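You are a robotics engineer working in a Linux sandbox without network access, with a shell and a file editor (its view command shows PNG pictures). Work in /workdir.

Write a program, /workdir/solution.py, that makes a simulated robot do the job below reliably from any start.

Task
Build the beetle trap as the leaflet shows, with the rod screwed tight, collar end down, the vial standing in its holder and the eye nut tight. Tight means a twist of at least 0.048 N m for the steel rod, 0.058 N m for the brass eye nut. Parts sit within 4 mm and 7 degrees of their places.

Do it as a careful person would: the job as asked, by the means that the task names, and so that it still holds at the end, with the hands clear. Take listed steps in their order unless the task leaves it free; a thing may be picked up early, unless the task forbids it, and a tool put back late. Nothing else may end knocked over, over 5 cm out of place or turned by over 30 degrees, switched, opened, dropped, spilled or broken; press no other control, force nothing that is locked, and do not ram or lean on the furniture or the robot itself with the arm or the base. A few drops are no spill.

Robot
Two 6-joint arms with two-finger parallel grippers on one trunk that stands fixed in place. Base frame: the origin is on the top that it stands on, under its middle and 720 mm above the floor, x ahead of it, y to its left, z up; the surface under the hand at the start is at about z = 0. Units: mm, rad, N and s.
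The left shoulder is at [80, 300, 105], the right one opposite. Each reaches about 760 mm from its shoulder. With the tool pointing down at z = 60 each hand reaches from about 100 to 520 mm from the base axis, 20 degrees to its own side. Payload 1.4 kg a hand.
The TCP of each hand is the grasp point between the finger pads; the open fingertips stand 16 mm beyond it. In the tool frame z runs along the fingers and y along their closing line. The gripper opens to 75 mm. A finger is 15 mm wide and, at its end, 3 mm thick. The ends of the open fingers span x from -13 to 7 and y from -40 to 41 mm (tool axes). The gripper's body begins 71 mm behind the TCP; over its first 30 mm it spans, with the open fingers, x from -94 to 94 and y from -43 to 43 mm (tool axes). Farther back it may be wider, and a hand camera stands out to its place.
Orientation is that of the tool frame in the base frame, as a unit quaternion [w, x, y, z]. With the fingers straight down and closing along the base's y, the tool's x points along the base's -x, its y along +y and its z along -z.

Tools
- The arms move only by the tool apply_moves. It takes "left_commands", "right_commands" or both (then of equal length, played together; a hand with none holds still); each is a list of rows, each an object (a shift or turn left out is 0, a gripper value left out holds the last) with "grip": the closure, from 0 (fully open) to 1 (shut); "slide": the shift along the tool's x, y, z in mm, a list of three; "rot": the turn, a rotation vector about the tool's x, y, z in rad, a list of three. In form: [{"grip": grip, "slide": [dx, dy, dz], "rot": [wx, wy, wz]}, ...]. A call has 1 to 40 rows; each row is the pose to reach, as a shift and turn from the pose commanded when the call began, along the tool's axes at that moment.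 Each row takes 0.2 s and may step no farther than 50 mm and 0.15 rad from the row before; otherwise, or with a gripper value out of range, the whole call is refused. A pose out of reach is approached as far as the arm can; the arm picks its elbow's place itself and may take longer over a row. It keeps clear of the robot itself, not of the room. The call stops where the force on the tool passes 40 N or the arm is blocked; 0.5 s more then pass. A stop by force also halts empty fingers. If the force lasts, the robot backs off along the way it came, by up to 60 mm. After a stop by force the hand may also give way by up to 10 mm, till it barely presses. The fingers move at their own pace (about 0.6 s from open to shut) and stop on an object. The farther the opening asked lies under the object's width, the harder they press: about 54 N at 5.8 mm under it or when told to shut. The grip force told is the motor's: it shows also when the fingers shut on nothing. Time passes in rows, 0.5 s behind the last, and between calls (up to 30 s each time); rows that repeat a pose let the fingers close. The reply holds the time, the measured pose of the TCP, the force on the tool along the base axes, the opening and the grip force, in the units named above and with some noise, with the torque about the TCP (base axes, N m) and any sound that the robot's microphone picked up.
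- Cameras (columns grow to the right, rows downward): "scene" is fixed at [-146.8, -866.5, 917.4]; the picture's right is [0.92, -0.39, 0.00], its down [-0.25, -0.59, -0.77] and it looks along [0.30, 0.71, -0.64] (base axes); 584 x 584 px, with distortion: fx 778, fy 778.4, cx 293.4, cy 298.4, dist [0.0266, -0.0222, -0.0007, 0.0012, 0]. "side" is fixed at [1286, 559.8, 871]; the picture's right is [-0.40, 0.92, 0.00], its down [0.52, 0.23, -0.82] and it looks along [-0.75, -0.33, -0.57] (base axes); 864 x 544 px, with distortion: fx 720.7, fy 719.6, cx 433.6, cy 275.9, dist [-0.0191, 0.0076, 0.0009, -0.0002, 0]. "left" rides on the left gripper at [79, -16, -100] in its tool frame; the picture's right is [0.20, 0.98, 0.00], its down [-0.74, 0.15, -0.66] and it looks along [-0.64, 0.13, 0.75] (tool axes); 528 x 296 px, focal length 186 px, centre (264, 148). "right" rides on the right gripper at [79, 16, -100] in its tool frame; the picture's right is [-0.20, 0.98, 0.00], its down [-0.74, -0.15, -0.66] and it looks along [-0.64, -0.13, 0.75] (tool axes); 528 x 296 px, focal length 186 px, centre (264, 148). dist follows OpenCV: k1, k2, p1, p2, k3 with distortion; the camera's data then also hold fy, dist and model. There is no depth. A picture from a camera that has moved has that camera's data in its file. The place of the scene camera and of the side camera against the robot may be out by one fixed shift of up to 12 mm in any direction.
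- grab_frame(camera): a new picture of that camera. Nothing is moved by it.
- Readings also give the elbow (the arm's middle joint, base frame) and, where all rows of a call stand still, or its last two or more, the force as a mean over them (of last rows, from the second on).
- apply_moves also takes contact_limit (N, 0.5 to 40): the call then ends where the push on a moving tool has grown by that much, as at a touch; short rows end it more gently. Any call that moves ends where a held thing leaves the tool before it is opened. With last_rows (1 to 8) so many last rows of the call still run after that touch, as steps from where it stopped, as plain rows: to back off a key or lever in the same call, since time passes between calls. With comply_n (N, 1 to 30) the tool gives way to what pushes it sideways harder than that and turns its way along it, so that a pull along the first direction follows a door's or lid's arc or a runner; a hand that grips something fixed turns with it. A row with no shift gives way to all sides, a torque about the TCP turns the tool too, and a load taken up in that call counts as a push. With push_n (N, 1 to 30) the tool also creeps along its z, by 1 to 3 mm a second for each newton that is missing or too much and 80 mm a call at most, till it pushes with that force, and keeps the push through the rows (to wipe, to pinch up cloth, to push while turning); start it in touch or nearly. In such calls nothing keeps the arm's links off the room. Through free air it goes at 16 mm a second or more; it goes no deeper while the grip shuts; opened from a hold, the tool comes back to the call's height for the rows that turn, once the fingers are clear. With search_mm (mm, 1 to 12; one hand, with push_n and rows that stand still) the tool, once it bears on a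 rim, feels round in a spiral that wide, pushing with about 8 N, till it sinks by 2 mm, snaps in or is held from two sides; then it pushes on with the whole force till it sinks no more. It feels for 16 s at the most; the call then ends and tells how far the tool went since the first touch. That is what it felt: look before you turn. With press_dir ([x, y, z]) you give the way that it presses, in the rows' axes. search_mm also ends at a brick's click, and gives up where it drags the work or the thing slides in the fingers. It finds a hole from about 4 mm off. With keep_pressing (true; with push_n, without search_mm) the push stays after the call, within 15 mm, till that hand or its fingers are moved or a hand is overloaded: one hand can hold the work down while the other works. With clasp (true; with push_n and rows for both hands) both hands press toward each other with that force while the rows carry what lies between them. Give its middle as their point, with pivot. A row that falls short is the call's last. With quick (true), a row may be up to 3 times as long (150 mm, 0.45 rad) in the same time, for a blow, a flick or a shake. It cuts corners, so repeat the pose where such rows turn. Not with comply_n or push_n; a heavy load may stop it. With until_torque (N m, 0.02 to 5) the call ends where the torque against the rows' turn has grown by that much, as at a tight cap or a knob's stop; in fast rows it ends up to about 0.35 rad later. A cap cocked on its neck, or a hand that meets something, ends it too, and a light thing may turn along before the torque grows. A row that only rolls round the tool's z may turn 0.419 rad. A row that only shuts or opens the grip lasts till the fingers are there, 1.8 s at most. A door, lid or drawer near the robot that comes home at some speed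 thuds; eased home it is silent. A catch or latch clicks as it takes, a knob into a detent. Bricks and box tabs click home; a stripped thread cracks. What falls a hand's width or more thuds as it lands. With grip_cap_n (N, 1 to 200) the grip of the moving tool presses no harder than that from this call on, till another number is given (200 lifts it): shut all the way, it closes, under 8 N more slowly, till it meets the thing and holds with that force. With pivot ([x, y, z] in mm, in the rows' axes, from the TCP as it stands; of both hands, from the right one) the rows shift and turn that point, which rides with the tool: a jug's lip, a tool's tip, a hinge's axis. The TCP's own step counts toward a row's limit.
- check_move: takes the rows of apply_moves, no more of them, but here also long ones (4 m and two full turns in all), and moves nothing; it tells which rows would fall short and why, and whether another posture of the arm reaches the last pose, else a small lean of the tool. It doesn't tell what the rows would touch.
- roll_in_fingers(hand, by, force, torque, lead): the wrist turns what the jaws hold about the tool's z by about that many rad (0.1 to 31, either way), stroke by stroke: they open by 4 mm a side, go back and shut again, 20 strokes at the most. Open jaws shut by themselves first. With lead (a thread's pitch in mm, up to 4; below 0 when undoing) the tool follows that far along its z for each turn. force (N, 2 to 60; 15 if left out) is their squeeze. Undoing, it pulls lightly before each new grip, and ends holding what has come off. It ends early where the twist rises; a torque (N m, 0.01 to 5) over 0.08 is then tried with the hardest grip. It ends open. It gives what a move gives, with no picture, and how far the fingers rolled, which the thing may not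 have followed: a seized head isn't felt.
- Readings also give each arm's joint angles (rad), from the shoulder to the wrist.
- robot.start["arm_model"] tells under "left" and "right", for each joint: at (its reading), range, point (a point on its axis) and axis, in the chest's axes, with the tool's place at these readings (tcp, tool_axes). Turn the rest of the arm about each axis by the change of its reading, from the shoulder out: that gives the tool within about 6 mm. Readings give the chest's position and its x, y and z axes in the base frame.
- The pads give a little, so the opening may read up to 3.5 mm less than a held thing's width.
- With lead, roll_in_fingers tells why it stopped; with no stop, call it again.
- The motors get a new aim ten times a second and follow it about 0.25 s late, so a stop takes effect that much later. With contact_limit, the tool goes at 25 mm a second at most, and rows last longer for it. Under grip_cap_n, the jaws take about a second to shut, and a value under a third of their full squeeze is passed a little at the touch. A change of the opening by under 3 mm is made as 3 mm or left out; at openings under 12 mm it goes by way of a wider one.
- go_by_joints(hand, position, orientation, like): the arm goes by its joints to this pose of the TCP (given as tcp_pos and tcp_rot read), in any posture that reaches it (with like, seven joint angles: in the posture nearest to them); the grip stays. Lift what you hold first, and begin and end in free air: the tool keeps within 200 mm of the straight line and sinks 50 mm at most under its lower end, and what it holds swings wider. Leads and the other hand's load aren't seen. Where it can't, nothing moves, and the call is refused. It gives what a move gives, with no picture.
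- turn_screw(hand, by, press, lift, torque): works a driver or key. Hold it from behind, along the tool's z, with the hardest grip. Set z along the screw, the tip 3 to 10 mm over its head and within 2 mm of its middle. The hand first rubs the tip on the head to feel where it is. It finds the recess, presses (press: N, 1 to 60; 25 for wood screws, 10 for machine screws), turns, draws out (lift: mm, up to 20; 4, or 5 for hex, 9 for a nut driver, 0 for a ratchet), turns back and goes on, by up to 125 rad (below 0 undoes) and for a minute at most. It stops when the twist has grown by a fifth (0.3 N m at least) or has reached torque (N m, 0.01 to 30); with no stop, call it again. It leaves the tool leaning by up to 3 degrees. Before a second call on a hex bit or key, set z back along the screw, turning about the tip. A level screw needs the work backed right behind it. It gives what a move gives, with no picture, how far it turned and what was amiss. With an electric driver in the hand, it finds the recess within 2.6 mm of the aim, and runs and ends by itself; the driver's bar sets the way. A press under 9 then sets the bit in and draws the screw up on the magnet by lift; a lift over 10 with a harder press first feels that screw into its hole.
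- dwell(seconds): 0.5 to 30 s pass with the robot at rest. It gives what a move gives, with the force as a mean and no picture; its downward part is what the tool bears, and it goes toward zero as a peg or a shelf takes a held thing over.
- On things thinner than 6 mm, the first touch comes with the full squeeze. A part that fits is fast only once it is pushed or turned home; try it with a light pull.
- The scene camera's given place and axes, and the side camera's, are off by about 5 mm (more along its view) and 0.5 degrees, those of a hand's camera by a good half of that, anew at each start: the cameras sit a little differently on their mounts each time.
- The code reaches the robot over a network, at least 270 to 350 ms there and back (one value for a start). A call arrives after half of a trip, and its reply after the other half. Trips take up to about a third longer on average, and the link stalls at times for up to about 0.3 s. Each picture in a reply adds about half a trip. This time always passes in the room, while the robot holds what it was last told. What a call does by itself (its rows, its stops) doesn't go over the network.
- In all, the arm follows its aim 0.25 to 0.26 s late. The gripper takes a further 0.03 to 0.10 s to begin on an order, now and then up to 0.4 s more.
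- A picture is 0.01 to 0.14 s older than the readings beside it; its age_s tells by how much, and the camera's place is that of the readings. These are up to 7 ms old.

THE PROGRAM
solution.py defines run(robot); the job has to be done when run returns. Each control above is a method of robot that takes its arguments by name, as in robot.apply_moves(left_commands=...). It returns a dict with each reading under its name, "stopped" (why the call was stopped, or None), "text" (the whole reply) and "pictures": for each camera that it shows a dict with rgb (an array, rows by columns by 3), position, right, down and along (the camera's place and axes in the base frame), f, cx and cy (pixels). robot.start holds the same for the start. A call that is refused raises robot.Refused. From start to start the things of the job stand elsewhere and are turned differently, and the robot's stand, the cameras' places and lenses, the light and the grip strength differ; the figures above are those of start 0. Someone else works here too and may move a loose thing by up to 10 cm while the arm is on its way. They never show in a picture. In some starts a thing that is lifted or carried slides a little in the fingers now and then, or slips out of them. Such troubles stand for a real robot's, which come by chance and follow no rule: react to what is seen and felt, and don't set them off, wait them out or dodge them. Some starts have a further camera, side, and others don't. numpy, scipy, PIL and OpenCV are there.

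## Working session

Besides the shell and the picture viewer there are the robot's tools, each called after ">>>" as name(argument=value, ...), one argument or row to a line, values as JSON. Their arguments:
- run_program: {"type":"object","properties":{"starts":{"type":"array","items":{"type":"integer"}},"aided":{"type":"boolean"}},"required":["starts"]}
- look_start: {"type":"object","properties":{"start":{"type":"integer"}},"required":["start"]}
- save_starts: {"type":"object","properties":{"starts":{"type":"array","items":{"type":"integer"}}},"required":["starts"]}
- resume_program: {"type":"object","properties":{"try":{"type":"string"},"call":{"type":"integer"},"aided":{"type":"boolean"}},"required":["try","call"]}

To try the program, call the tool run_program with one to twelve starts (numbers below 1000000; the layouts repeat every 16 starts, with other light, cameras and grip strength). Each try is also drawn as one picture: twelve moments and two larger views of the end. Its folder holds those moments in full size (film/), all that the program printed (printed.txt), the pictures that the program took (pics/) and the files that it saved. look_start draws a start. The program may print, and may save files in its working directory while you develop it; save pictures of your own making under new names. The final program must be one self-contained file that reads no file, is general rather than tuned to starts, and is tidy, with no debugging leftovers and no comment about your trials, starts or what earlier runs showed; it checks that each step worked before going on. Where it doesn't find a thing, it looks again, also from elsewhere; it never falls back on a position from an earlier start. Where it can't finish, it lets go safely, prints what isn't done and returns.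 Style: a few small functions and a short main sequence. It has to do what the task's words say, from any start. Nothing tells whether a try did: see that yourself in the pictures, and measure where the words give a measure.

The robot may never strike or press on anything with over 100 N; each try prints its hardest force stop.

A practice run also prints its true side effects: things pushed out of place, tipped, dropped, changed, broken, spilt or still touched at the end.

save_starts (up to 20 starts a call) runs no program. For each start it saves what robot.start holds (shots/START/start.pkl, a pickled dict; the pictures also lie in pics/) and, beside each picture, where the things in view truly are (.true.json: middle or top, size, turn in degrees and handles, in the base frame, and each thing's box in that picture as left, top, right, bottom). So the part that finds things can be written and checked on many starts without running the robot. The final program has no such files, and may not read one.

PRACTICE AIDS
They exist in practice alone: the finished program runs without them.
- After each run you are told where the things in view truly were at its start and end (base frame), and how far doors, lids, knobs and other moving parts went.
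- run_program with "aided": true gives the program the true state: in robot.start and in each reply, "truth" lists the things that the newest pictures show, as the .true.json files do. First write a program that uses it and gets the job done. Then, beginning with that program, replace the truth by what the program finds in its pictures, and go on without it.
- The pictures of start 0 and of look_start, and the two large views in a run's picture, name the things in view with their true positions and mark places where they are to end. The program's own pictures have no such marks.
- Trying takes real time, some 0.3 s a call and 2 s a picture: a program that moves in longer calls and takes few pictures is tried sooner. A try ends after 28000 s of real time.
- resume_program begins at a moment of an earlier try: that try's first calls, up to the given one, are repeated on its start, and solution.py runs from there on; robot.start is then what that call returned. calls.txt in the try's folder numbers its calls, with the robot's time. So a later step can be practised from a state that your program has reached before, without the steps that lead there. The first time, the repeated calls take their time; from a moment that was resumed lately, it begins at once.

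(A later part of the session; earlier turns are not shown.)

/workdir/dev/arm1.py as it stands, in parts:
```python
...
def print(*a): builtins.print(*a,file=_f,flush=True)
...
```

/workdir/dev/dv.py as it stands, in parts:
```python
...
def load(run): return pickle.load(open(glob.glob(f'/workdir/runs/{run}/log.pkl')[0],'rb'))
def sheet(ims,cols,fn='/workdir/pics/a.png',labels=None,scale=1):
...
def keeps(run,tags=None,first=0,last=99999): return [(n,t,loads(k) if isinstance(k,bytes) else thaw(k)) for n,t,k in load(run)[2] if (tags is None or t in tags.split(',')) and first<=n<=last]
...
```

>>> run_program(
  starts=[1,6,7,10,15,18,34,35,37,41,46,48],
  aided=true,
)

```text
start 1: the program ran to its end; ended at 1621 s after 791 calls; force stops 0; side effects: none; picture: runs/032_start1/film.png
truly, at the start (base frame, mm): white collecting cup middle [360.0, 29.0, 25.0], turned 40.0 degrees; green strainer middle [123.0, -45.0, 8.0], turned 21.0 degrees; black spacer middle [243.0, -95.0, 8.0], turned -92.0 degrees; red funnel middle [194.0, 405.0, 16.0], turned -119.0 degrees; black spacer middle [374.0, -77.0, 8.0], turned -56.0 degrees; red funnel middle [365.0, 252.0, 24.0], turned -90.0 degrees; black spacer middle [223.0, -345.0, 16.0], turned 66.0 degrees; red funnel middle [448.0, 393.0, 21.0], turned -102.0 degrees; yellow lure holder middle [526.0, -397.0, 19.0], turned -46.0 degrees; brown lure vial middle [261.0, -379.0, 16.0], turned 85.0 degrees; white rain roof middle [427.0, -278.0, 19.0], turned 179.0 degrees; steel rod middle [367.0, 171.0, 24.0], turned -90.0 degrees; brass eye nut middle [486.0, -37.0, 9.0], turned 161.0 degrees; funnel board middle [365.0, 260.0, 15.0], turned -90.0 degrees; roof board middle [365.0, -230.0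, 15.0], turned -90.0 degrees; beetle trap leaflet middle [616.0, 15.0, 133.0], turned -90.0 degrees
truly, at the end (base frame, mm): white collecting cup middle [376.0, 24.0, 25.0], turned -139.0 degrees; green strainer middle [376.0, 24.0, 33.0], turned -51.0 degrees; black spacer middle [376.0, 25.0, 145.0], turned 156.0 degrees; red funnel middle [376.0, 25.0, 73.0], turned 18.0 degrees; black spacer middle [377.0, 25.0, 97.0], turned -144.0 degrees; red funnel middle [376.0, 25.0, 121.0], turned 150.0 degrees; black spacer middle [377.0, 25.0, 49.0], turned 96.0 degrees; red funnel middle [376.0, 25.0, 169.0], turned 79.0 degrees; yellow lure holder middle [391.0, 21.0, 203.0], turned -14.0 degrees; brown lure vial middle [403.0, 18.0, 204.0], turned 116.0 degrees; white rain roof middle [376.0, 25.0, 233.0], turned 26.0 degrees; steel rod middle [376.0, 24.0, 133.0], turned 53.0 degrees; brass eye nut middle [376.0, 24.0, 266.0], turned 146.0 degrees; funnel board middle [365.0, 260.0, 15.0], turned -90.0 degrees; roof board middle [365.0, -230.0, 15.0], turned -90.0 degrees; corn mill crank middle [160.0, -679.0, 185.0], turned to -0.0 degrees (shut 0.0, open 360.0)
truly, parts that move: corn mill crank turns from 0 (shut) to 360 (open) degrees: -0 at the start, -0 to -0 on the way, -0 at the end

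start 6: the program ran to its end; ended at 1670 s after 803 calls; force stops 0; side effects: none; picture: runs/032_start6/film.png
truly, at the start (base frame, mm): white collecting cup middle [329.0, 25.0, 25.0], turned 124.0 degrees; green strainer middle [377.0, -409.0, 8.0], turned 153.0 degrees; black spacer middle [219.0, -139.0, 16.0], turned 61.0 degrees; red funnel middle [130.0, 78.0, 16.0], turned 86.0 degrees; black spacer middle [230.0, -76.0, 8.0], turned 106.0 degrees; red funnel middle [318.0, 289.0, 24.0], turned 6.0 degrees; black spacer middle [232.0, -291.0, 16.0], turned 168.0 degrees; red funnel middle [465.0, 446.0, 16.0], turned 49.0 degrees; yellow lure holder middle [154.0, -383.0, 19.0], turned -70.0 degrees; brown lure vial middle [285.0, -386.0, 9.0], turned 2.0 degrees; white rain roof middle [430.0, -185.0, 19.0], turned -90.0 degrees; steel rod middle [367.0, 171.0, 24.0], turned -90.0 degrees; brass eye nut middle [227.0, -251.0, 17.0], turned 55.0 degrees; funnel board middle [365.0, 260.0, 15.0], turned -90.0 degrees; roof board middle [365.0, -230.0, 15.0], turned -90.0 degrees; beetle trap leaflet middle [616.0, 15.0, 133.0], turned -90.0 degrees
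truly, at the end (base frame, mm): white collecting cup middle [340.0, 25.0, 25.0], turned -55.0 degrees; green strainer middle [341.0, 25.0, 33.0], turned 113.0 degrees; black spacer middle [340.0, 26.0, 97.0], turned -24.0 degrees; red funnel middle [340.0, 25.0, 73.0], turned -47.0 degrees; black spacer middle [340.0, 26.0, 145.0], turned 1.0 degrees; red funnel middle [340.0, 25.0, 121.0], turned -110.0 degrees; black spacer middle [340.0, 24.0, 49.0], turned 95.0 degrees; red funnel middle [340.0, 26.0, 169.0], turned -114.0 degrees; yellow lure holder middle [356.0, 28.0, 203.0], turned 11.0 degrees; brown lure vial middle [367.0, 31.0, 204.0], turned -93.0 degrees; white rain roof middle [340.0, 26.0, 233.0], turned 71.0 degrees; steel rod middle [340.0, 25.0, 133.0], turned 50.0 degrees; brass eye nut middle [340.0, 25.0, 266.0], turned -109.0 degrees; funnel board middle [365.0, 260.0, 15.0], turned -90.0 degrees; roof board middle [365.0, -230.0, 15.0], turned -90.0 degrees; corn mill crank middle [160.0, -679.0, 185.0], turned to -0.0 degrees (shut 0.0, open 360.0)
truly, parts that move: corn mill crank turns from 0 (shut) to 360 (open) degrees: -0 at the start, -0 to -0 on the way, -0 at the end
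Trouble: the spacer has been moved.

start 7: the program ran to its end; ended at 1531 s after 784 calls; force stops 0; side effects: none; picture: runs/032_start7/film.png
truly, at the start (base frame, mm): white collecting cup middle [323.0, 13.0, 25.0], turned 99.0 degrees; green strainer middle [145.0, -396.0, 8.0], turned 48.0 degrees; black spacer middle [506.0, -406.0, 8.0], turned -98.0 degrees; red funnel middle [127.0, 140.0, 16.0], turned 122.0 degrees; black spacer middle [408.0, -341.0, 16.0], turned 173.0 degrees; red funnel middle [365.0, 252.0, 24.0], turned -90.0 degrees; black spacer middle [256.0, -378.0, 8.0], turned -44.0 degrees; red funnel middle [467.0, 375.0, 24.0], turned -96.0 degrees; yellow lure holder middle [193.0, -111.0, 23.0], turned 132.0 degrees; brown lure vial middle [293.0, -295.0, 24.0], turned -166.0 degrees; white rain roof middle [437.0, -145.0, 19.0], turned 84.0 degrees; steel rod middle [367.0, 171.0, 24.0], turned -90.0 degrees; brass eye nut middle [491.0, -268.0, 17.0], turned 143.0 degrees; funnel board middle [365.0, 260.0, 15.0], turned -90.0 degrees; roof board middle [365.0, -230.0, 15.0], turned -90.0 degrees; beetle trap leaflet middle [616.0, 15.0, 133.0], turned -90.0 degrees
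truly, at the end (base frame, mm): white collecting cup middle [332.0, 11.0, 25.0], turned -18.0 degrees; green strainer middle [332.0, 11.0, 33.0], turned 35.0 degrees; black spacer middle [332.0, 11.0, 145.0], turned -40.0 degrees; red funnel middle [332.0, 11.0, 73.0], turned 32.0 degrees; black spacer middle [332.0, 11.0, 49.0], turned 172.0 degrees; red funnel middle [332.0, 12.0, 121.0], turned -164.0 degrees; black spacer middle [331.0, 11.0, 97.0], turned 1.0 degrees; red funnel middle [332.0, 11.0, 169.0], turned 158.0 degrees; yellow lure holder middle [333.0, 27.0, 203.0], turned 84.0 degrees; brown lure vial middle [334.0, 38.0, 204.0], turned 165.0 degrees; white rain roof middle [332.0, 10.0, 233.0], turned 69.0 degrees; steel rod middle [332.0, 11.0, 133.0], turned 105.0 degrees; brass eye nut middle [332.0, 11.0, 266.0], turned -59.0 degrees; funnel board middle [365.0, 260.0, 15.0], turned -90.0 degrees; roof board middle [365.0, -230.0, 15.0], turned -90.0 degrees; corn mill crank middle [160.0, -679.0, 185.0], turned to -0.0 degrees (shut 0.0, open 360.0)
truly, parts that move: corn mill crank turns from 0 (shut) to 360 (open) degrees: -0 at the start, -0 to -0 on the way, -0 at the end; mailer right outer wall turns from 90 (shut) to 0 (open) degrees: 0 at the start, 0 to 0 on the way, 0 at the end

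start 10: the program ran to its end; ended at 1622 s after 768 calls; force stops 0; side effects: none; picture: runs/032_start10/film.png
truly, at the start (base frame, mm): white collecting cup middle [382.0, 87.0, 25.0], turned -107.0 degrees; green strainer middle [76.0, -86.0, 8.0], turned -172.0 degrees; black spacer middle [260.0, -328.0, 8.0], turned 146.0 degrees; red funnel middle [211.0, 412.0, 24.0], turned -36.0 degrees; black spacer middle [232.0, 81.0, 8.0], turned -150.0 degrees; red funnel middle [365.0, 352.0, 24.0], turned -90.0 degrees; black spacer middle [266.0, -225.0, 16.0], turned -94.0 degrees; red funnel middle [460.0, 422.0, 24.0], turned -90.0 degrees; yellow lure holder middle [159.0, -105.0, 19.0], turned -50.0 degrees; brown lure vial middle [278.0, -189.0, 24.0], turned 0.0 degrees; white rain roof middle [430.0, -85.0, 19.0], turned -90.0 degrees; steel rod middle [367.0, 271.0, 24.0], turned -90.0 degrees; brass eye nut middle [425.0, -304.0, 9.0], turned 79.0 degrees; funnel board middle [365.0, 360.0, 15.0], turned -90.0 degrees; roof board middle [365.0, -130.0, 15.0], turned -90.0 degrees; beetle trap leaflet middle [616.0, 115.0, 133.0], turned -90.0 degrees
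truly, at the end (base frame, mm): white collecting cup middle [393.0, 87.0, 25.0], turned 54.0 degrees; green strainer middle [393.0, 87.0, 33.0], turned 118.0 degrees; black spacer middle [392.0, 87.0, 49.0], turned 123.0 degrees; red funnel middle [393.0, 87.0, 73.0], turned 76.0 degrees; black spacer middle [393.0, 87.0, 97.0], turned 86.0 degrees; red funnel middle [393.0, 87.0, 121.0], turned 82.0 degrees; black spacer middle [393.0, 87.0, 145.0], turned -177.0 degrees; red funnel middle [393.0, 87.0, 169.0], turned 63.0 degrees; yellow lure holder middle [403.0, 75.0, 203.0], turned -52.0 degrees; brown lure vial middle [410.0, 66.0, 204.0], turned -159.0 degrees; white rain roof middle [392.0, 87.0, 233.0], turned 61.0 degrees; steel rod middle [393.0, 87.0, 133.0], turned 39.0 degrees; brass eye nut middle [393.0, 87.0, 266.0], turned -179.0 degrees; funnel board middle [365.0, 360.0, 15.0], turned -90.0 degrees; corn mill crank middle [160.0, -579.0, 185.0], turned to -0.0 degrees (shut 0.0, open 360.0); roof board middle [365.0, -130.0, 15.0], turned -90.0 degrees
truly, parts that move: corn mill crank turns from 0 (shut) to 360 (open) degrees: -0 at the start, -0 to -0 on the way, -0 at the end; mailer left outer wall turns from 90 (shut) to 0 (open) degrees: 0 at the start, 0 to 0 on the way, 0 at the end; mailer left wall top turns from 90 (shut) to 0 (open) degrees: 0 at the start, 0 to 0 on the way, 0 at the end

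start 15: the program ran to its end; ended at 1663 s after 773 calls; force stops 0; side effects: none; picture: runs/032_start15/film.png
truly, at the start (base frame, mm): white collecting cup middle [300.0, 54.0, 25.0], turned 88.0 degrees; green strainer middle [309.0, -102.0, 16.0], turned -175.0 degrees; black spacer middle [413.0, -295.0, 16.0], turned -72.0 degrees; red funnel middle [198.0, 385.0, 21.0], turned -161.0 degrees; black spacer middle [181.0, 5.0, 8.0], turned 118.0 degrees; red funnel middle [365.0, 302.0, 24.0], turned -90.0 degrees; black spacer middle [243.0, -275.0, 16.0], turned -90.0 degrees; red funnel middle [457.0, 483.0, 16.0], turned 136.0 degrees; yellow lure holder middle [309.0, -396.0, 19.0], turned -139.0 degrees; brown lure vial middle [294.0, -330.0, 16.0], turned -22.0 degrees; white rain roof middle [430.0, -135.0, 19.0], turned -90.0 degrees; steel rod middle [367.0, 221.0, 24.0], turned -90.0 degrees; brass eye nut middle [273.0, -202.0, 17.0], turned 46.0 degrees; funnel board middle [365.0, 310.0, 15.0], turned -90.0 degrees; roof board middle [365.0, -180.0, 15.0], turned -90.0 degrees; beetle trap leaflet middle [616.0, 65.0, 133.0], turned -90.0 degrees
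truly, at the end (base frame, mm): white collecting cup middle [299.0, 53.0, 25.0], turned -71.0 degrees; green strainer middle [298.0, 53.0, 33.0], turned 89.0 degrees; black spacer middle [299.0, 54.0, 145.0], turned -139.0 degrees; red funnel middle [299.0, 54.0, 168.0], turned -63.0 degrees; black spacer middle [299.0, 53.0, 97.0], turned 52.0 degrees; red funnel middle [299.0, 53.0, 73.0], turned 131.0 degrees; black spacer middle [299.0, 53.0, 49.0], turned -161.0 degrees; red funnel middle [298.0, 54.0, 121.0], turned -50.0 degrees; yellow lure holder middle [300.0, 70.0, 203.0], turned 84.0 degrees; brown lure vial middle [302.0, 81.0, 204.0], turned -63.0 degrees; white rain roof middle [299.0, 54.0, 233.0], turned -180.0 degrees; steel rod middle [299.0, 53.0, 133.0], turned 66.0 degrees; brass eye nut middle [299.0, 53.0, 266.0], turned -142.0 degrees; funnel board middle [365.0, 310.0, 15.0], turned -90.0 degrees; roof board middle [365.0, -180.0, 15.0], turned -90.0 degrees; corn mill crank middle [160.0, -629.0, 185.0], turned to -0.0 degrees (shut 0.0, open 360.0)
truly, parts that move: corn mill crank turns from 0 (shut) to 360 (open) degrees: -0 at the start, -0 to -0 on the way, -0 at the end
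Trouble: the spacer has been moved.

start 18: the program ran to its end; ended at 1588 s after 774 calls; force stops 0; side effects: none; picture: runs/032_start18/film.png
truly, at the start (base frame, mm): white collecting cup middle [296.0, 97.0, 25.0], turned -54.0 degrees; green strainer middle [113.0, -106.0, 8.0], turned -84.0 degrees; black spacer middle [286.0, -86.0, 16.0], turned 142.0 degrees; red funnel middle [237.0, 371.0, 24.0], turned -132.0 degrees; black spacer middle [287.0, -130.0, 16.0], turned -30.0 degrees; red funnel middle [365.0, 302.0, 24.0], turned -90.0 degrees; black spacer middle [302.0, -330.0, 8.0], turned 91.0 degrees; red funnel middle [434.0, 423.0, 24.0], turned 109.0 degrees; yellow lure holder middle [500.0, -316.0, 24.0], turned -96.0 degrees; brown lure vial middle [267.0, -281.0, 24.0], turned -34.0 degrees; white rain roof middle [430.0, -135.0, 19.0], turned -90.0 degrees; steel rod middle [367.0, 221.0, 24.0], turned -90.0 degrees; brass eye nut middle [481.0, -10.0, 9.0], turned -169.0 degrees; funnel board middle [365.0, 310.0, 15.0], turned -90.0 degrees; roof board middle [365.0, -180.0, 15.0], turned -90.0 degrees; beetle trap leaflet middle [616.0, 65.0, 133.0], turned -90.0 degrees
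truly, at the end (base frame, mm): white collecting cup middle [300.0, 102.0, 25.0], turned -98.0 degrees; green strainer middle [300.0, 102.0, 33.0], turned -41.0 degrees; black spacer middle [300.0, 103.0, 145.0], turned -179.0 degrees; red funnel middle [299.0, 102.0, 168.0], turned 135.0 degrees; black spacer middle [300.0, 103.0, 97.0], turned 4.0 degrees; red funnel middle [300.0, 102.0, 73.0], turned -125.0 degrees; black spacer middle [299.0, 102.0, 49.0], turned 144.0 degrees; red funnel middle [300.0, 103.0, 121.0], turned 30.0 degrees; yellow lure holder middle [300.0, 117.0, 203.0], turned 88.0 degrees; brown lure vial middle [300.0, 129.0, 204.0], turned 21.0 degrees; white rain roof middle [299.0, 101.0, 233.0], turned -95.0 degrees; steel rod middle [300.0, 102.0, 133.0], turned -175.0 degrees; brass eye nut middle [300.0, 102.0, 266.0], turned -7.0 degrees; funnel board middle [365.0, 310.0, 15.0], turned -90.0 degrees; roof board middle [365.0, -180.0, 15.0], turned -90.0 degrees; corn mill crank middle [160.0, -629.0, 185.0], turned to -0.0 degrees (shut 0.0, open 360.0)
truly, parts that move: corn mill crank turns from 0 (shut) to 360 (open) degrees: -0 at the start, -0 to -0 on the way, -0 at the end

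start 34: the program ran to its end; ended at 1517 s after 747 calls; force stops 0; side effects: none; picture: runs/032_start34/film.png
truly, at the start (base frame, mm): white collecting cup middle [296.0, 97.0, 25.0], turned -54.0 degrees; green strainer middle [113.0, -106.0, 8.0], turned -84.0 degrees; black spacer middle [286.0, -86.0, 16.0], turned 142.0 degrees; red funnel middle [237.0, 371.0, 24.0], turned -132.0 degrees; black spacer middle [287.0, -130.0, 16.0], turned -30.0 degrees; red funnel middle [365.0, 302.0, 24.0], turned -90.0 degrees; black spacer middle [302.0, -330.0, 8.0], turned 91.0 degrees; red funnel middle [434.0, 423.0, 24.0], turned 109.0 degrees; yellow lure holder middle [500.0, -316.0, 24.0], turned -96.0 degrees; brown lure vial middle [267.0, -281.0, 24.0], turned -34.0 degrees; white rain roof middle [430.0, -135.0, 19.0], turned -90.0 degrees; steel rod middle [367.0, 221.0, 24.0], turned -90.0 degrees; brass eye nut middle [481.0, -10.0, 9.0], turned -169.0 degrees; funnel board middle [365.0, 310.0, 15.0], turned -90.0 degrees; roof board middle [365.0, -180.0, 15.0], turned -90.0 degrees; beetle trap leaflet middle [616.0, 65.0, 133.0], turned -90.0 degrees
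truly, at the end (base frame, mm): white collecting cup middle [298.0, 108.0, 25.0], turned 88.0 degrees; green strainer middle [298.0, 109.0, 33.0], turned -86.0 degrees; black spacer middle [298.0, 109.0, 97.0], turned 94.0 degrees; red funnel middle [298.0, 109.0, 168.0], turned 94.0 degrees; black spacer middle [298.0, 109.0, 145.0], turned -46.0 degrees; red funnel middle [298.0, 108.0, 121.0], turned -178.0 degrees; black spacer middle [298.0, 109.0, 49.0], turned 116.0 degrees; red funnel middle [298.0, 108.0, 73.0], turned 36.0 degrees; yellow lure holder middle [296.0, 124.0, 203.0], turned 95.0 degrees; brown lure vial middle [295.0, 135.0, 204.0], turned -48.0 degrees; white rain roof middle [298.0, 109.0, 233.0], turned -112.0 degrees; steel rod middle [298.0, 108.0, 133.0], turned 21.0 degrees; brass eye nut middle [298.0, 108.0, 266.0], turned -47.0 degrees; funnel board middle [365.0, 310.0, 15.0], turned -90.0 degrees; roof board middle [365.0, -180.0, 15.0], turned -90.0 degrees; corn mill crank middle [160.0, -629.0, 185.0], turned to -0.0 degrees (shut 0.0, open 360.0)
truly, parts that move: corn mill crank turns from 0 (shut) to 360 (open) degrees: -0 at the start, -0 to -0 on the way, -0 at the end

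start 35: the program ran to its end; ended at 1757 s after 843 calls; force stops 0; side effects: none; picture: runs/032_start35/film.png
truly, at the start (base frame, mm): white collecting cup middle [367.0, -166.0, 25.0], turned -82.0 degrees; green strainer middle [305.0, -409.0, 16.0], turned -41.0 degrees; black spacer middle [232.0, -132.0, 8.0], turned -74.0 degrees; red funnel middle [194.0, 110.0, 21.0], turned -105.0 degrees; black spacer middle [290.0, -312.0, 16.0], turned -175.0 degrees; red funnel middle [336.0, 62.0, 24.0], turned 47.0 degrees; black spacer middle [252.0, -569.0, 8.0], turned 85.0 degrees; red funnel middle [442.0, 239.0, 16.0], turned 151.0 degrees; yellow lure holder middle [456.0, -519.0, 27.0], turned -75.0 degrees; brown lure vial middle [292.0, -544.0, 24.0], turned -164.0 degrees; white rain roof middle [430.0, -385.0, 19.0], turned -90.0 degrees; steel rod middle [367.0, -29.0, 24.0], turned -90.0 degrees; brass eye nut middle [192.0, -577.0, 9.0], turned -112.0 degrees; roof board middle [365.0, -430.0, 15.0], turned -90.0 degrees; beetle trap leaflet middle [616.0, -185.0, 133.0], turned -90.0 degrees; funnel board middle [365.0, 60.0, 15.0], turned -90.0 degrees
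truly, at the end (base frame, mm): white collecting cup middle [359.0, -166.0, 25.0], turned 53.0 degrees; green strainer middle [358.0, -166.0, 33.0], turned -125.0 degrees; black spacer middle [359.0, -165.0, 49.0], turned 113.0 degrees; red funnel middle [359.0, -165.0, 121.0], turned 60.0 degrees; black spacer middle [359.0, -165.0, 97.0], turned 78.0 degrees; red funnel middle [358.0, -165.0, 169.0], turned -121.0 degrees; black spacer middle [359.0, -165.0, 145.0], turned -6.0 degrees; red funnel middle [358.0, -166.0, 73.0], turned -13.0 degrees; yellow lure holder middle [363.0, -150.0, 204.0], turned 74.0 degrees; brown lure vial middle [366.0, -139.0, 204.0], turned 119.0 degrees; white rain roof middle [358.0, -166.0, 233.0], turned 164.0 degrees; steel rod middle [359.0, -166.0, 133.0], turned 54.0 degrees; brass eye nut middle [359.0, -165.0, 266.0], turned -158.0 degrees; roof board middle [365.0, -430.0, 15.0], turned -90.0 degrees; beetle trap leaflet middle [616.0, -185.0, 133.0], turned -90.0 degrees; funnel board middle [365.0, 61.0, 15.0], turned -90.0 degrees
truly, parts that move: mailer right outer wall turns from 90 (shut) to 0 (open) degrees: 0 at the start, 0 to 0 on the way, 0 at the end; corn mill crank turns from 0 (shut) to 360 (open) degrees: -0 at the start, -0 to -0 on the way, -0 at the end

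start 37: the program ran to its end; ended at 1661 s after 807 calls; force stops 0; side effects: none; picture: runs/032_start37/film.png
truly, at the start (base frame, mm): white collecting cup middle [390.0, 62.0, 25.0], turned -79.0 degrees; green strainer middle [238.0, 114.0, 8.0], turned 41.0 degrees; black spacer middle [190.0, -228.0, 9.0], turned -89.0 degrees; red funnel middle [199.0, 362.0, 22.0], turned -77.0 degrees; black spacer middle [149.0, -347.0, 8.0], turned -41.0 degrees; red funnel middle [407.0, 297.0, 24.0], turned 171.0 degrees; black spacer middle [248.0, -295.0, 16.0], turned 81.0 degrees; red funnel middle [341.0, 466.0, 16.0], turned -158.0 degrees; yellow lure holder middle [335.0, -280.0, 27.0], turned 108.0 degrees; brown lure vial middle [256.0, -333.0, 16.0], turned 18.0 degrees; white rain roof middle [430.0, -135.0, 19.0], turned -90.0 degrees; steel rod middle [367.0, 221.0, 24.0], turned -90.0 degrees; brass eye nut middle [195.0, -54.0, 12.0], turned 145.0 degrees; funnel board middle [365.0, 310.0, 15.0], turned -90.0 degrees; roof board middle [365.0, -180.0, 15.0], turned -90.0 degrees; beetle trap leaflet middle [616.0, 65.0, 133.0], turned -90.0 degrees
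truly, at the end (base frame, mm): white collecting cup middle [394.0, 61.0, 25.0], turned 61.0 degrees; green strainer middle [394.0, 61.0, 33.0], turned -96.0 degrees; black spacer middle [394.0, 62.0, 145.0], turned -112.0 degrees; red funnel middle [394.0, 61.0, 121.0], turned 35.0 degrees; black spacer middle [394.0, 60.0, 97.0], turned 85.0 degrees; red funnel middle [393.0, 61.0, 73.0], turned 17.0 degrees; black spacer middle [394.0, 62.0, 49.0], turned -4.0 degrees; red funnel middle [394.0, 62.0, 168.0], turned 16.0 degrees; yellow lure holder middle [408.0, 66.0, 203.0], turned 17.0 degrees; brown lure vial middle [420.0, 70.0, 204.0], turned -66.0 degrees; white rain roof middle [393.0, 61.0, 233.0], turned 130.0 degrees; steel rod middle [394.0, 61.0, 133.0], turned 15.0 degrees; brass eye nut middle [394.0, 61.0, 266.0], turned 126.0 degrees; funnel board middle [365.0, 310.0, 15.0], turned -90.0 degrees; roof board middle [365.0, -180.0, 15.0], turned -90.0 degrees; corn mill crank middle [160.0, -629.0, 185.0], turned to -0.0 degrees (shut 0.0, open 360.0)
truly, parts that move: corn mill crank turns from 0 (shut) to 360 (open) degrees: -0 at the start, -0 to -0 on the way, -0 at the end

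start 41: the program ran to its end; ended at 1453 s after 736 calls; force stops 0; side effects: none; picture: runs/032_start41/film.png
truly, at the start (base frame, mm): white collecting cup middle [329.0, -158.0, 25.0], turned -60.0 degrees; green strainer middle [394.0, -532.0, 16.0], turned 148.0 degrees; black spacer middle [276.0, -262.0, 8.0], turned 149.0 degrees; red funnel middle [194.0, 182.0, 21.0], turned -27.0 degrees; black spacer middle [585.0, -432.0, 8.0], turned -18.0 degrees; red funnel middle [329.0, 107.0, 24.0], turned -88.0 degrees; black spacer middle [243.0, -525.0, 16.0], turned -90.0 degrees; red funnel middle [445.0, 197.0, 21.0], turned 0.0 degrees; yellow lure holder middle [75.0, -511.0, 19.0], turned 108.0 degrees; brown lure vial middle [314.0, -549.0, 24.0], turned 101.0 degrees; white rain roof middle [430.0, -385.0, 19.0], turned -90.0 degrees; steel rod middle [367.0, -29.0, 24.0], turned -90.0 degrees; brass eye nut middle [368.0, -617.0, 9.0], turned 92.0 degrees; corn mill crank middle [160.0, -879.0, 185.0], turned to -0.0 degrees (shut 0.0, open 360.0); funnel board middle [365.0, 60.0, 15.0], turned -90.0 degrees; roof board middle [365.0, -430.0, 15.0], turned -90.0 degrees
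truly, at the end (base frame, mm): white collecting cup middle [329.0, -150.0, 25.0], turned -4.0 degrees; green strainer middle [329.0, -150.0, 33.0], turned -53.0 degrees; black spacer middle [329.0, -150.0, 97.0], turned -76.0 degrees; red funnel middle [329.0, -149.0, 121.0], turned 8.0 degrees; black spacer middle [329.0, -150.0, 145.0], turned 128.0 degrees; red funnel middle [329.0, -149.0, 73.0], turned -12.0 degrees; black spacer middle [330.0, -150.0, 49.0], turned 132.0 degrees; red funnel middle [330.0, -150.0, 169.0], turned 73.0 degrees; yellow lure holder middle [333.0, -165.0, 204.0], turned -79.0 degrees; brown lure vial middle [335.0, -175.0, 204.0], turned -80.0 degrees; white rain roof middle [329.0, -149.0, 233.0], turned -107.0 degrees; steel rod middle [329.0, -150.0, 133.0], turned -92.0 degrees; brass eye nut middle [329.0, -150.0, 266.0], turned 67.0 degrees; roof board middle [365.0, -430.0, 15.0], turned -90.0 degrees; beetle trap leaflet middle [616.0, -185.0, 133.0], turned -90.0 degrees; funnel board middle [365.0, 60.0, 15.0], turned -90.0 degrees
truly, parts that move: corn mill crank turns from 0 (shut) to 360 (open) degrees: -0 at the start, -0 to -0 on the way, -0 at the end; mailer left inner wall turns from 90 (shut) to 0 (open) degrees: 0 at the start, 0 to 0 on the way, 0 at the end

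start 46: the program ran to its end; ended at 1541 s after 746 calls; force stops 0; side effects: none; picture: runs/032_start46/film.png
truly, at the start (base frame, mm): white collecting cup middle [319.0, 1.0, 25.0], turned 143.0 degrees; green strainer middle [186.0, -47.0, 8.0], turned 107.0 degrees; black spacer middle [354.0, -419.0, 8.0], turned -43.0 degrees; red funnel middle [130.0, 130.0, 16.0], turned -4.0 degrees; black spacer middle [449.0, -37.0, 8.0], turned 115.0 degrees; red funnel middle [395.0, 260.0, 24.0], turned -84.0 degrees; black spacer middle [233.0, -383.0, 8.0], turned 155.0 degrees; red funnel middle [380.0, 393.0, 21.0], turned 103.0 degrees; yellow lure holder middle [407.0, -323.0, 27.0], turned -71.0 degrees; brown lure vial middle [263.0, -318.0, 24.0], turned 140.0 degrees; white rain roof middle [430.0, -185.0, 19.0], turned -90.0 degrees; steel rod middle [367.0, 171.0, 24.0], turned -90.0 degrees; brass eye nut middle [157.0, -173.0, 9.0], turned 20.0 degrees; funnel board middle [365.0, 260.0, 15.0], turned -90.0 degrees; roof board middle [365.0, -230.0, 15.0], turned -90.0 degrees; beetle trap leaflet middle [616.0, 15.0, 133.0], turned -90.0 degrees
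truly, at the end (base frame, mm): white collecting cup middle [347.0, 4.0, 25.0], turned 167.0 degrees; green strainer middle [346.0, 4.0, 33.0], turned -113.0 degrees; black spacer middle [347.0, 4.0, 49.0], turned 169.0 degrees; red funnel middle [346.0, 4.0, 73.0], turned 81.0 degrees; black spacer middle [346.0, 4.0, 97.0], turned -94.0 degrees; red funnel middle [346.0, 3.0, 121.0], turned 3.0 degrees; black spacer middle [347.0, 3.0, 145.0], turned 15.0 degrees; red funnel middle [347.0, 4.0, 169.0], turned 157.0 degrees; yellow lure holder middle [336.0, -8.0, 204.0], turned -131.0 degrees; brown lure vial middle [328.0, -16.0, 204.0], turned -46.0 degrees; white rain roof middle [347.0, 4.0, 233.0], turned 70.0 degrees; steel rod middle [347.0, 4.0, 133.0], turned -120.0 degrees; brass eye nut middle [347.0, 4.0, 266.0], turned 103.0 degrees; funnel board middle [365.0, 260.0, 15.0], turned -90.0 degrees; roof board middle [365.0, -230.0, 15.0], turned -90.0 degrees; corn mill crank middle [160.0, -679.0, 185.0], turned to -0.0 degrees (shut 0.0, open 360.0)
truly, parts that move: corn mill crank turns from 0 (shut) to 360 (open) degrees: -0 at the start, -0 to -0 on the way, -0 at the end

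start 48: the program ran to its end; ended at 1530 s after 758 calls; force stops 0; side effects: none; picture: runs/032_start48/film.png
truly, at the start (base frame, mm): white collecting cup middle [319.0, 96.0, 25.0], turned -5.0 degrees; green strainer middle [417.0, -284.0, 12.0], turned -86.0 degrees; black spacer middle [162.0, -109.0, 8.0], turned -149.0 degrees; red funnel middle [195.0, 373.0, 21.0], turned -144.0 degrees; black spacer middle [90.0, 37.0, 8.0], turned -151.0 degrees; red funnel middle [365.0, 352.0, 24.0], turned -90.0 degrees; black spacer middle [310.0, -285.0, 8.0], turned 102.0 degrees; red funnel middle [410.0, 527.0, 16.0], turned 107.0 degrees; yellow lure holder middle [219.0, 113.0, 19.0], turned 29.0 degrees; brown lure vial middle [293.0, -195.0, 24.0], turned 61.0 degrees; white rain roof middle [420.0, -42.0, 19.0], turned -176.0 degrees; steel rod middle [367.0, 271.0, 24.0], turned -90.0 degrees; brass eye nut middle [550.0, -134.0, 9.0], turned 132.0 degrees; funnel board middle [365.0, 360.0, 15.0], turned -90.0 degrees; roof board middle [365.0, -130.0, 15.0], turned -90.0 degrees; beetle trap leaflet middle [616.0, 115.0, 133.0], turned -90.0 degrees
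truly, at the end (base frame, mm): white collecting cup middle [306.0, 94.0, 25.0], turned -90.0 degrees; green strainer middle [306.0, 94.0, 33.0], turned -76.0 degrees; black spacer middle [306.0, 95.0, 145.0], turned -163.0 degrees; red funnel middle [306.0, 95.0, 168.0], turned 24.0 degrees; black spacer middle [306.0, 95.0, 97.0], turned -159.0 degrees; red funnel middle [306.0, 95.0, 121.0], turned 156.0 degrees; black spacer middle [306.0, 95.0, 49.0], turned 100.0 degrees; red funnel middle [306.0, 95.0, 73.0], turned -20.0 degrees; yellow lure holder middle [317.0, 106.0, 203.0], turned 44.0 degrees; white rain roof middle [305.0, 94.0, 233.0], turned 96.0 degrees; steel rod middle [306.0, 94.0, 133.0], turned 149.0 degrees; brass eye nut middle [306.0, 94.0, 266.0], turned -45.0 degrees; funnel board middle [365.0, 360.0, 15.0], turned -90.0 degrees; corn mill crank middle [160.0, -579.0, 185.0], turned to -0.0 degrees (shut 0.0, open 360.0); roof board middle [365.0, -130.0, 15.0], turned -90.0 degrees; beetle trap leaflet middle [616.0, 115.0, 133.0], turned -90.0 degrees
truly, parts that move: corn mill crank turns from 0 (shut) to 360 (open) degrees: -0 at the start, -0 to -0 on the way, -0 at the end; mailer left back ear turns from 90 (shut) to 0 (open) degrees: 0 at the start, 0 to 0 on the way, 0 at the end; mailer left lid wing turns from 90 (shut) to 0 (open) degrees: 0 at the start, 0 to 0 on the way, 0 at the end; mailer left outer wall turns from 90 (shut) to 0 (open) degrees: 0 at the start, 0 to 0 on the way, 0 at the end; mailer left wall top turns from 90 (shut) to 0 (open) degrees: 0 at the start, 0 to 0 on the way, 0 at the end
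```

```bash
cd /workdir; cp -r src /tmp/src_032; ./an '032_*' | cut -c1-165; ./py - <<'E'
from dv import *
start,L,K=load('032_start48')
for i,(n,k,d) in list(enumerate(L))[-12:]:
    for t in d.get('truth') or []:
        if 'vial' in t['name']:print(i,len(L),t['centre'],t['tilt'])
k=keeps('032_start48','trap')[-1][2]
sheet([v.rgb[::-1,::-1] for v in k['v']],2,scale=1.3)
E
```

```text
## 032_start1
 0 [63] inspect cup ['left', 'left'] 0.79 [0.49 0.85] off 1.1,-0.0,-0.9 t1/0
 1 [101] standing rod [-1.87 1.9 6.25] [0.57 0.44 1] off 0.8,3.5,2.9 t0/0
 3 [232] standing strainer [-2.13 1.82 3.54] [0.63 0.61 0.97] off -2.5,2.2,2.9 t1/0
feels 070000003044 [790] ===== 15 [] t 1617.1 cpu 124 18:08 [791] real 2613 cpu 124
## 032_start6
 0 [63] inspect cup ['left', 'left'] 0.78 [0.48 0.92] off 2.7,0.1,-1.6 t1/0
 1 [86] gauge rod [0.54 0.48] part [-0.98 0.73 -0.11 0.23 -0.24 0.44] trap [-1.79 -0.09 1.39] off 0.5,0.1,1.6 t1/1 1.0,-0.0,1.4 t0/0
 1 [103] standing rod [-0.82 1.22 -0.49] [0.43 0.46 1] off -1.3,2.9,-1.4 t0/0
 6 [307] last look [-1.76 -0.08 -0.91] [0.12 0.27] off -11.7,-63.7,5.5 t0/0
 6 [307] TROUBLE mount the spacer has been moved') [mount, stack, fetch, take]
 6 [317] inspect spacer ['left', 'left'] 0.34 [0.31 0.05] off -24.3,-86.3,17.1 t102/0
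 6 [321] searching spacer [220.04 -139.6 0] 2
 7 [372] ! shy right 15
 13 [659] standing eye nut [1.82 -1.09 4.73] [0.63 0.51 0.69] off 3.8,0.6,-2.1 t1/0
 14 [802] find_trap 2 0.49 [3.26 -0.19 0.07] off 1.6,0.4,0.1 t0/0
feels 000807260600 [802] ===== 15 [] t 1665.1 cpu 138 18:10 [803] real 2719 cpu 138
## 032_start7
 1 [90] ! shy right 23
 1 [104] ! shy right 22
 11 [532] ! shy left 21
 12 [592] standing roof [1.3 -0.31 -1.03] [0.4 0.71 0.74] off -0.0,0.3,-0.6 t1/1
 13 [607] ! shy right 17
 13 [627] ! shy right 3
feels 570730000030 [783] ===== 15 [] t 1527.1 cpu 130 18:05 [784] real 2402 cpu 129
## 032_start10
 1 [94] gauge rod [0.61 0.51] part [-1.18 -0.63 -0.25 -0.17 0.33 0.21] trap [-0.76 0.06 -1.13] off -0.1,0.3,1.6 t1/1 -0.1,1.3,-0.0 t0/0
 1 [104] standing rod [-0.13 0.49 3.21] [0.43 0.53 1] off -1.3,1.2,3.3 t0/0
 3 [220] standing strainer [-0.85 0.67 -0.67] [0.43 0.49 0.95] off -1.3,-1.4,0.2 t1/0
 4 [275] standing spacer [0.49 -0.71 -0.51] [0.54 0.54 0.69] off 1.2,-0.0,-0.6 t1/0
 6 [313] inspect spacer ['right', 'right'] 0.18 [0.17 0] off 94.2,77.7,-1.0 t86/0
 6 [317] searching spacer [232.09 81.42 0] 2
 10 [480] gauge holder [0.66 0.66] part [0.68 0.13 0.03 0.31 -0.52 0.61] trap [-0.14 0.27 -1.76] off 2.3,2.5,-1.3 t0/3 1.0,2.1,-0.8 t0/0
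 13 [576] gauge eye nut [0.47 0.52] part [1.16 -4.66 3.49 9.73 1.39 -26.69] trap [1.1 -3.02 1.15] off 2.6,-5.4,4.8 t10/1 1.6,-2.6,1.2 t0/0
 13 [582] gauge eye nut [0.59 0.59] part [-1.67 2.35 -4.16 -4.99 6.51 28.8] trap [-1.22 6.78 -0.35] off 2.5,-0.2,1.0 t9/0 0.4,4.2,0.8 t0/0
 13 [594] gauge eye nut [0.64 0.55] part [-0.24 1.22 -1.26 1.45 0.81 -13.65] trap [2.96 1.01 -3.02] off 3.5,0.5,-0.4 t2/3 1.4,1.1,0.0 t0/0
feels 0100000000001 [767] ===== 15 [] t 1618.0 cpu 124 18:14 [768] real 2971 cpu 123
## 032_start15
 1 [87] gauge rod [0.63 0.48] part [4.41 -2.1 -3.27 -0.85 -1.57 -2.05] trap [0.17 -0.13 0.16] off 1.3,0.1,0.8 t2/2 0.9,0.2,0.2 t0/0
 1 [101] standing rod [0.85 -0.42 3.15] [0.59 0.49 1] off 1.6,0.4,-0.0 t0/0
 4 [236] gauge spacer [0.55 0.69] part [-2.34 3.59 1.53 2.95 1.93 -0.32] trap [3.02 -2.22 -1.56] off 3.1,-2.6,-2.7 t4/2 3.6,-2.9,-1.6 t0/0
 4 [239] gauge spacer [0.63 0.67] part [-0.2 1.26 1.35 -0.68 -5.06 -0.02] trap [-2.05 1.04 -0.34] off 1.7,-1.2,-1.6 t5/3 1.5,-1.8,-1.9 t0/0
 6 [296] last look [-0.48 0.74 1] [0.1 0] off -45.4,-29.2,-1.6 t1/0
 6 [296] TROUBLE mount the spacer has been moved') [mount, stack, fetch, take]
 6 [307] inspect spacer ['right', 'right'] 0.36 [0.2 0.33] off -20.9,-15.7,10.1 t91/0
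 6 [311] searching spacer [182.04 7.07 0] 2
feels 002000243017 [772] ===== 15 [] t 1658.7 cpu 127 18:11 [773] real 2757 cpu 127
## 032_start18
 1 [103] standing rod [-1.56 1.78 6.28] [0.59 0.5 1] off -2.0,0.8,3.5 t0/0
 7 [392] gauge funnel [0.62 0.7] part [0.68 0.69 0.07 0.12 0.36 -0.09] trap [0.16 -0.41 -0.41] off -0.8,-2.7,0.3 t1/1 1.1,-2.3,2.8 t0/0
 13 [597] inspect eye nut ['right', 'right'] 0.77 [0.47 0.76] off 1.8,-1.3,-2.2 t108/107
 13 [615] gauge eye nut [0.62 0.62] part [-0.37 0.32 -0.04 6.93 2.04 -20.66] trap [2.23 0.69 -1] off -0.9,0.0,-1.0 t7/10 0.7,-0.0,-1.0 t0/0
 13 [627] standing eye nut [1.04 -1.01 5.56] [0.67 0.51 0.69] off 1.2,-2.5,-2.2 t1/0
feels 2110042114303080 [773] ===== 15 [] t 1582.7 cpu 117 18:10 [774] real 2669 cpu 117
## 032_start34
 0 [63] inspect cup ['left', 'left'] 0.78 [0.48 0.83] off 2.4,-2.2,-0.1 t1/0
 1 [103] standing rod [0.18 -0.36 3.08] [0.54 0.48 1] off -0.2,-1.6,0.6 t0/0
 4 [259] standing spacer [1.06 0.76 -0.84] [0.58 0.53 0.54] off 0.1,-0.8,-1.1 t1/0
 6 [314] gauge spacer [0.68 0.64] part [-2.02 0.61 2.28 4.06 6.37 -0.22] trap [1.23 -0.54 0.66] off 1.3,-2.0,-0.3 t8/0 1.5,-1.9,0.7 t0/0
 8 [377] last look [1.1 -4.28 -0.34] [0.74 0.96] off 2.6,-4.4,-2.2 t1/0
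 13 [564] inspect eye nut ['right', 'right'] 0.75 [0.45 0.7] off 2.6,-2.4,-0.3 t108/107
feels 020201000003 [746] ===== 15 [] t 1512.0 cpu 116 18:05 [747] real 2429 cpu 116
## 032_start35
 1 [87] gauge rod [0.57 0.48] part [-1.26 -0.36 -1.72 -0.55 0.61 -0.35] trap [-2.06 -1.29 -0.89] off -1.9,-0.9,-1.6 t1/2 -1.5,-0.3,-0.9 t0/0
 1 [92] gauge rod [0.57 0.39] part [-2.24 -0.33 -0.26 -0.7 1.82 -1.14] trap [0.51 -0.74 -2.49] off -0.0,0.2,-2.1 t2/1 -1.0,-1.1,-3.4 t0/0
 1 [97] gauge rod [0.7 0.58] part [0.66 3.44 1.87 1.17 -0.39 1.81] trap [0.86 2.25 1.96] off 0.3,1.2,-0.1 t1/1 -0.2,1.2,-1.4 t0/0
 1 [107]  240.2 {'right short': 'row 9 (row 9: the arm would meet the 
 1 [113] standing rod [-0.84 -0.1 3.83] [0.55 0.54 1] off -0.1,-0.5,0.9 t0/0
 3 [247] gauge strainer [0.63 0.75] part [-2.07 -0.48 0.75 -3.99 11.67 0.32] trap [-10.5 -3.82 1.01] off -1.9,1.1,0.3 t12/12 -0.2,0.2,-0.9 t0/0
 3 [250] gauge strainer [0.65 0.71] part [1.07 -0.32 -0.25 0.43 0.55 -0.12] trap [0.86 0.02 -0.2] off -0.8,-0.2,-0.0 t1/1 0.6,0.2,-1.1 t0/0
 3 [265] standing strainer [-2.07 -1.33 3.38] [0.55 0.52 0.93] off -2.5,-0.7,3.5 t0/0
 4 [297] standing spacer [0.82 -0.19 -1.77] [0.51 0.51 0.82] off 1.3,1.5,-2.8 t1/0
 7 [418] gauge funnel [0.65 0.64] part [0.32 -0.06 -0.05 0.03 0.05 0.19] trap [-0.15 0.63 0.03] off 0.2,2.0,-0.2 t0/1 0.1,0.7,-0.9 t0/0
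 8 [448] gauge spacer [0.82 0.65] part [-3.04 -1.34 1.13 -0.07 0.61 0.14] trap [3.22 1.99 -1.56] off 3.8,1.6,-1.8 t1/1 4.9,0.9,-1.6 t0/0
 10 [532] gauge holder [0.63 0.68] part [0.28 -0.49 0.16 0.14 -0.15 -2.07] trap [-0.07 0.13 5.18] off 1.0,0.5,-1.9 t0/0 0.5,0.1,3.4 t0/0
 13 [642] inspect eye nut ['right', 'right'] 0.79 [0.49 0.78] off -2.8,-1.0,-1.1 t91/90
feels 5113070110370001 [842] ===== 15 [] t 1752.7 cpu 142 18:16 [843] real 3103 cpu 141
## 032_start37
 1 [91] gauge rod [0.63 0.5] part [-0.71 -0.81 0.37 -0.26 0.2 -0.09] trap [-0.78 0.04 -0.08] off -0.3,-0.2,1.9 t1/0 -0.7,1.4,0.3 t0/0
 1 [100] standing rod [0.99 -1.06 1.67] [0.44 0.47 1] off -0.0,-0.2,0.6 t1/0
 3 [245] standing strainer [-2.05 0.55 3.17] [0.65 0.65 0.94] off -0.8,1.0,3.5 t1/0
 4 [261] ! shy left 13
 6 [335] last look [0.03 0.77 -0.3] [0.64 0.24] off -0.9,2.1,1.8 t2/0
 12 [569] last look [-0.49 -0.31 -2.29] [0.77 0.28] off -1.1,-0.1,-1.3 t0/0
feels 011100560000009 [806] ===== 15 [] t 1656.3 cpu 124 18:13 [807] real 2862 cpu 124
## 032_start41
 1 [89] gauge rod [0.67 0.61] part [2.66 -4.17 0.41 -1.66 -1.39 0.42] trap [-0.33 -0.61 1.63] off 1.0,1.0,2.8 t2/2 1.3,1.1,1.6 t0/0
 13 [558] gauge eye nut [0.63 0.62] part [-0.85 -1.39 -0.6 -2.72 5.67 29.53] trap [0.19 3.49 -0.05] off 3.9,2.4,-0.4 t7/1 2.5,4.7,-0.0 t0/0
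 13 [561] gauge eye nut [0.7 0.63] part [0.71 0.75 0.01 5.05 -1.72 -32.14] trap [0.83 -2.53 0.28] off 3.9,1.2,-1.0 t5/5 3.3,2.2,0.2 t0/0
feels 200000010000 [735] ===== 15 [] t 1447.8 cpu 128 18:07 [736] real 2473 cpu 128
## 032_start46
 1 [87] gauge rod [0.56 0.54] part [-4.05 0.53 -0.9 -0.13 0.92 -1.16] trap [-0.42 0.38 0.87] off 1.8,-1.5,1.1 t1/1 0.8,-1.2,0.9 t0/0
 12 [535] gauge roof [0.58 0.51] part [-0.21 0.34 0.33 -0.26 0.38 0.04] trap [0.41 -2.16 -0.4] off -0.1,-0.5,0.3 t1/1 0.6,-0.3,-0.4 t0/0
 14 [745] find_trap 2 0.58 [12.15 0.75 -0.01] off 1.3,-1.8,-0.0 t0/0
feels 060000250010 [745] ===== 15 [] t 1536.7 cpu 128 18:07 [746] real 2506 cpu 128
## 032_start48
 1 [93] gauge rod [0.64 0.47] part [-0.15 -0.71 0.13 -0.28 -0.16 -2.22] trap [-0.81 -0.73 0.8] off 0.0,-0.7,1.7 t1/0 -1.0,-1.0,1.4 t0/0
 1 [102] standing rod [-2.15 2.08 6.6] [0.56 0.47 1] off -0.2,0.9,4.1 t1/0
 3 [223] gauge strainer [0.63 0.75] part [-0.2 -0.17 -0.11 -0.77 0.21 0.45] trap [-0.24 0.82 0.82] off -1.8,-2.5,1.3 t1/1 1.2,-1.4,0.2 t0/0
 3 [240] gauge strainer [0.62 0.75] part [1.18 0.22 -0.18 -0.23 -0.25 -0.14] trap [0.01 -0.68 -1.02] off -0.2,-2.6,-0.3 t0/0 1.2,-2.1,-0.8 t0/0
 14 [757] find_trap 2 0.52 [-6.31 4.14 0.14] off 0.9,-0.2,0.1 t0/0
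feels 0111123304000003 [757] ===== 15 [] t 1525.8 cpu 136 18:07 [758] real 2516 cpu 136
746 758 [325.0, 114.0, 204.0] 0
747 758 [325.0, 115.0, 204.0] 0
748 758 [326.0, 115.0, 204.0] 0
749 758 [329.0, 117.0, 204.0] 1
750 758 [330.0, 117.0, 204.0] 2
751 758 [325.0, 114.0, 204.0] 0
752 758 [325.0, 114.0, 204.0] 0
753 758 [325.0, 114.0, 204.0] 0
754 758 [325.0, 114.0, 204.0] 0
755 758 [325.0, 114.0, 204.0] 0
756 758 [325.0, 114.0, 204.0] 0
757 758 [325.0, 114.0, 204.0] 0
```

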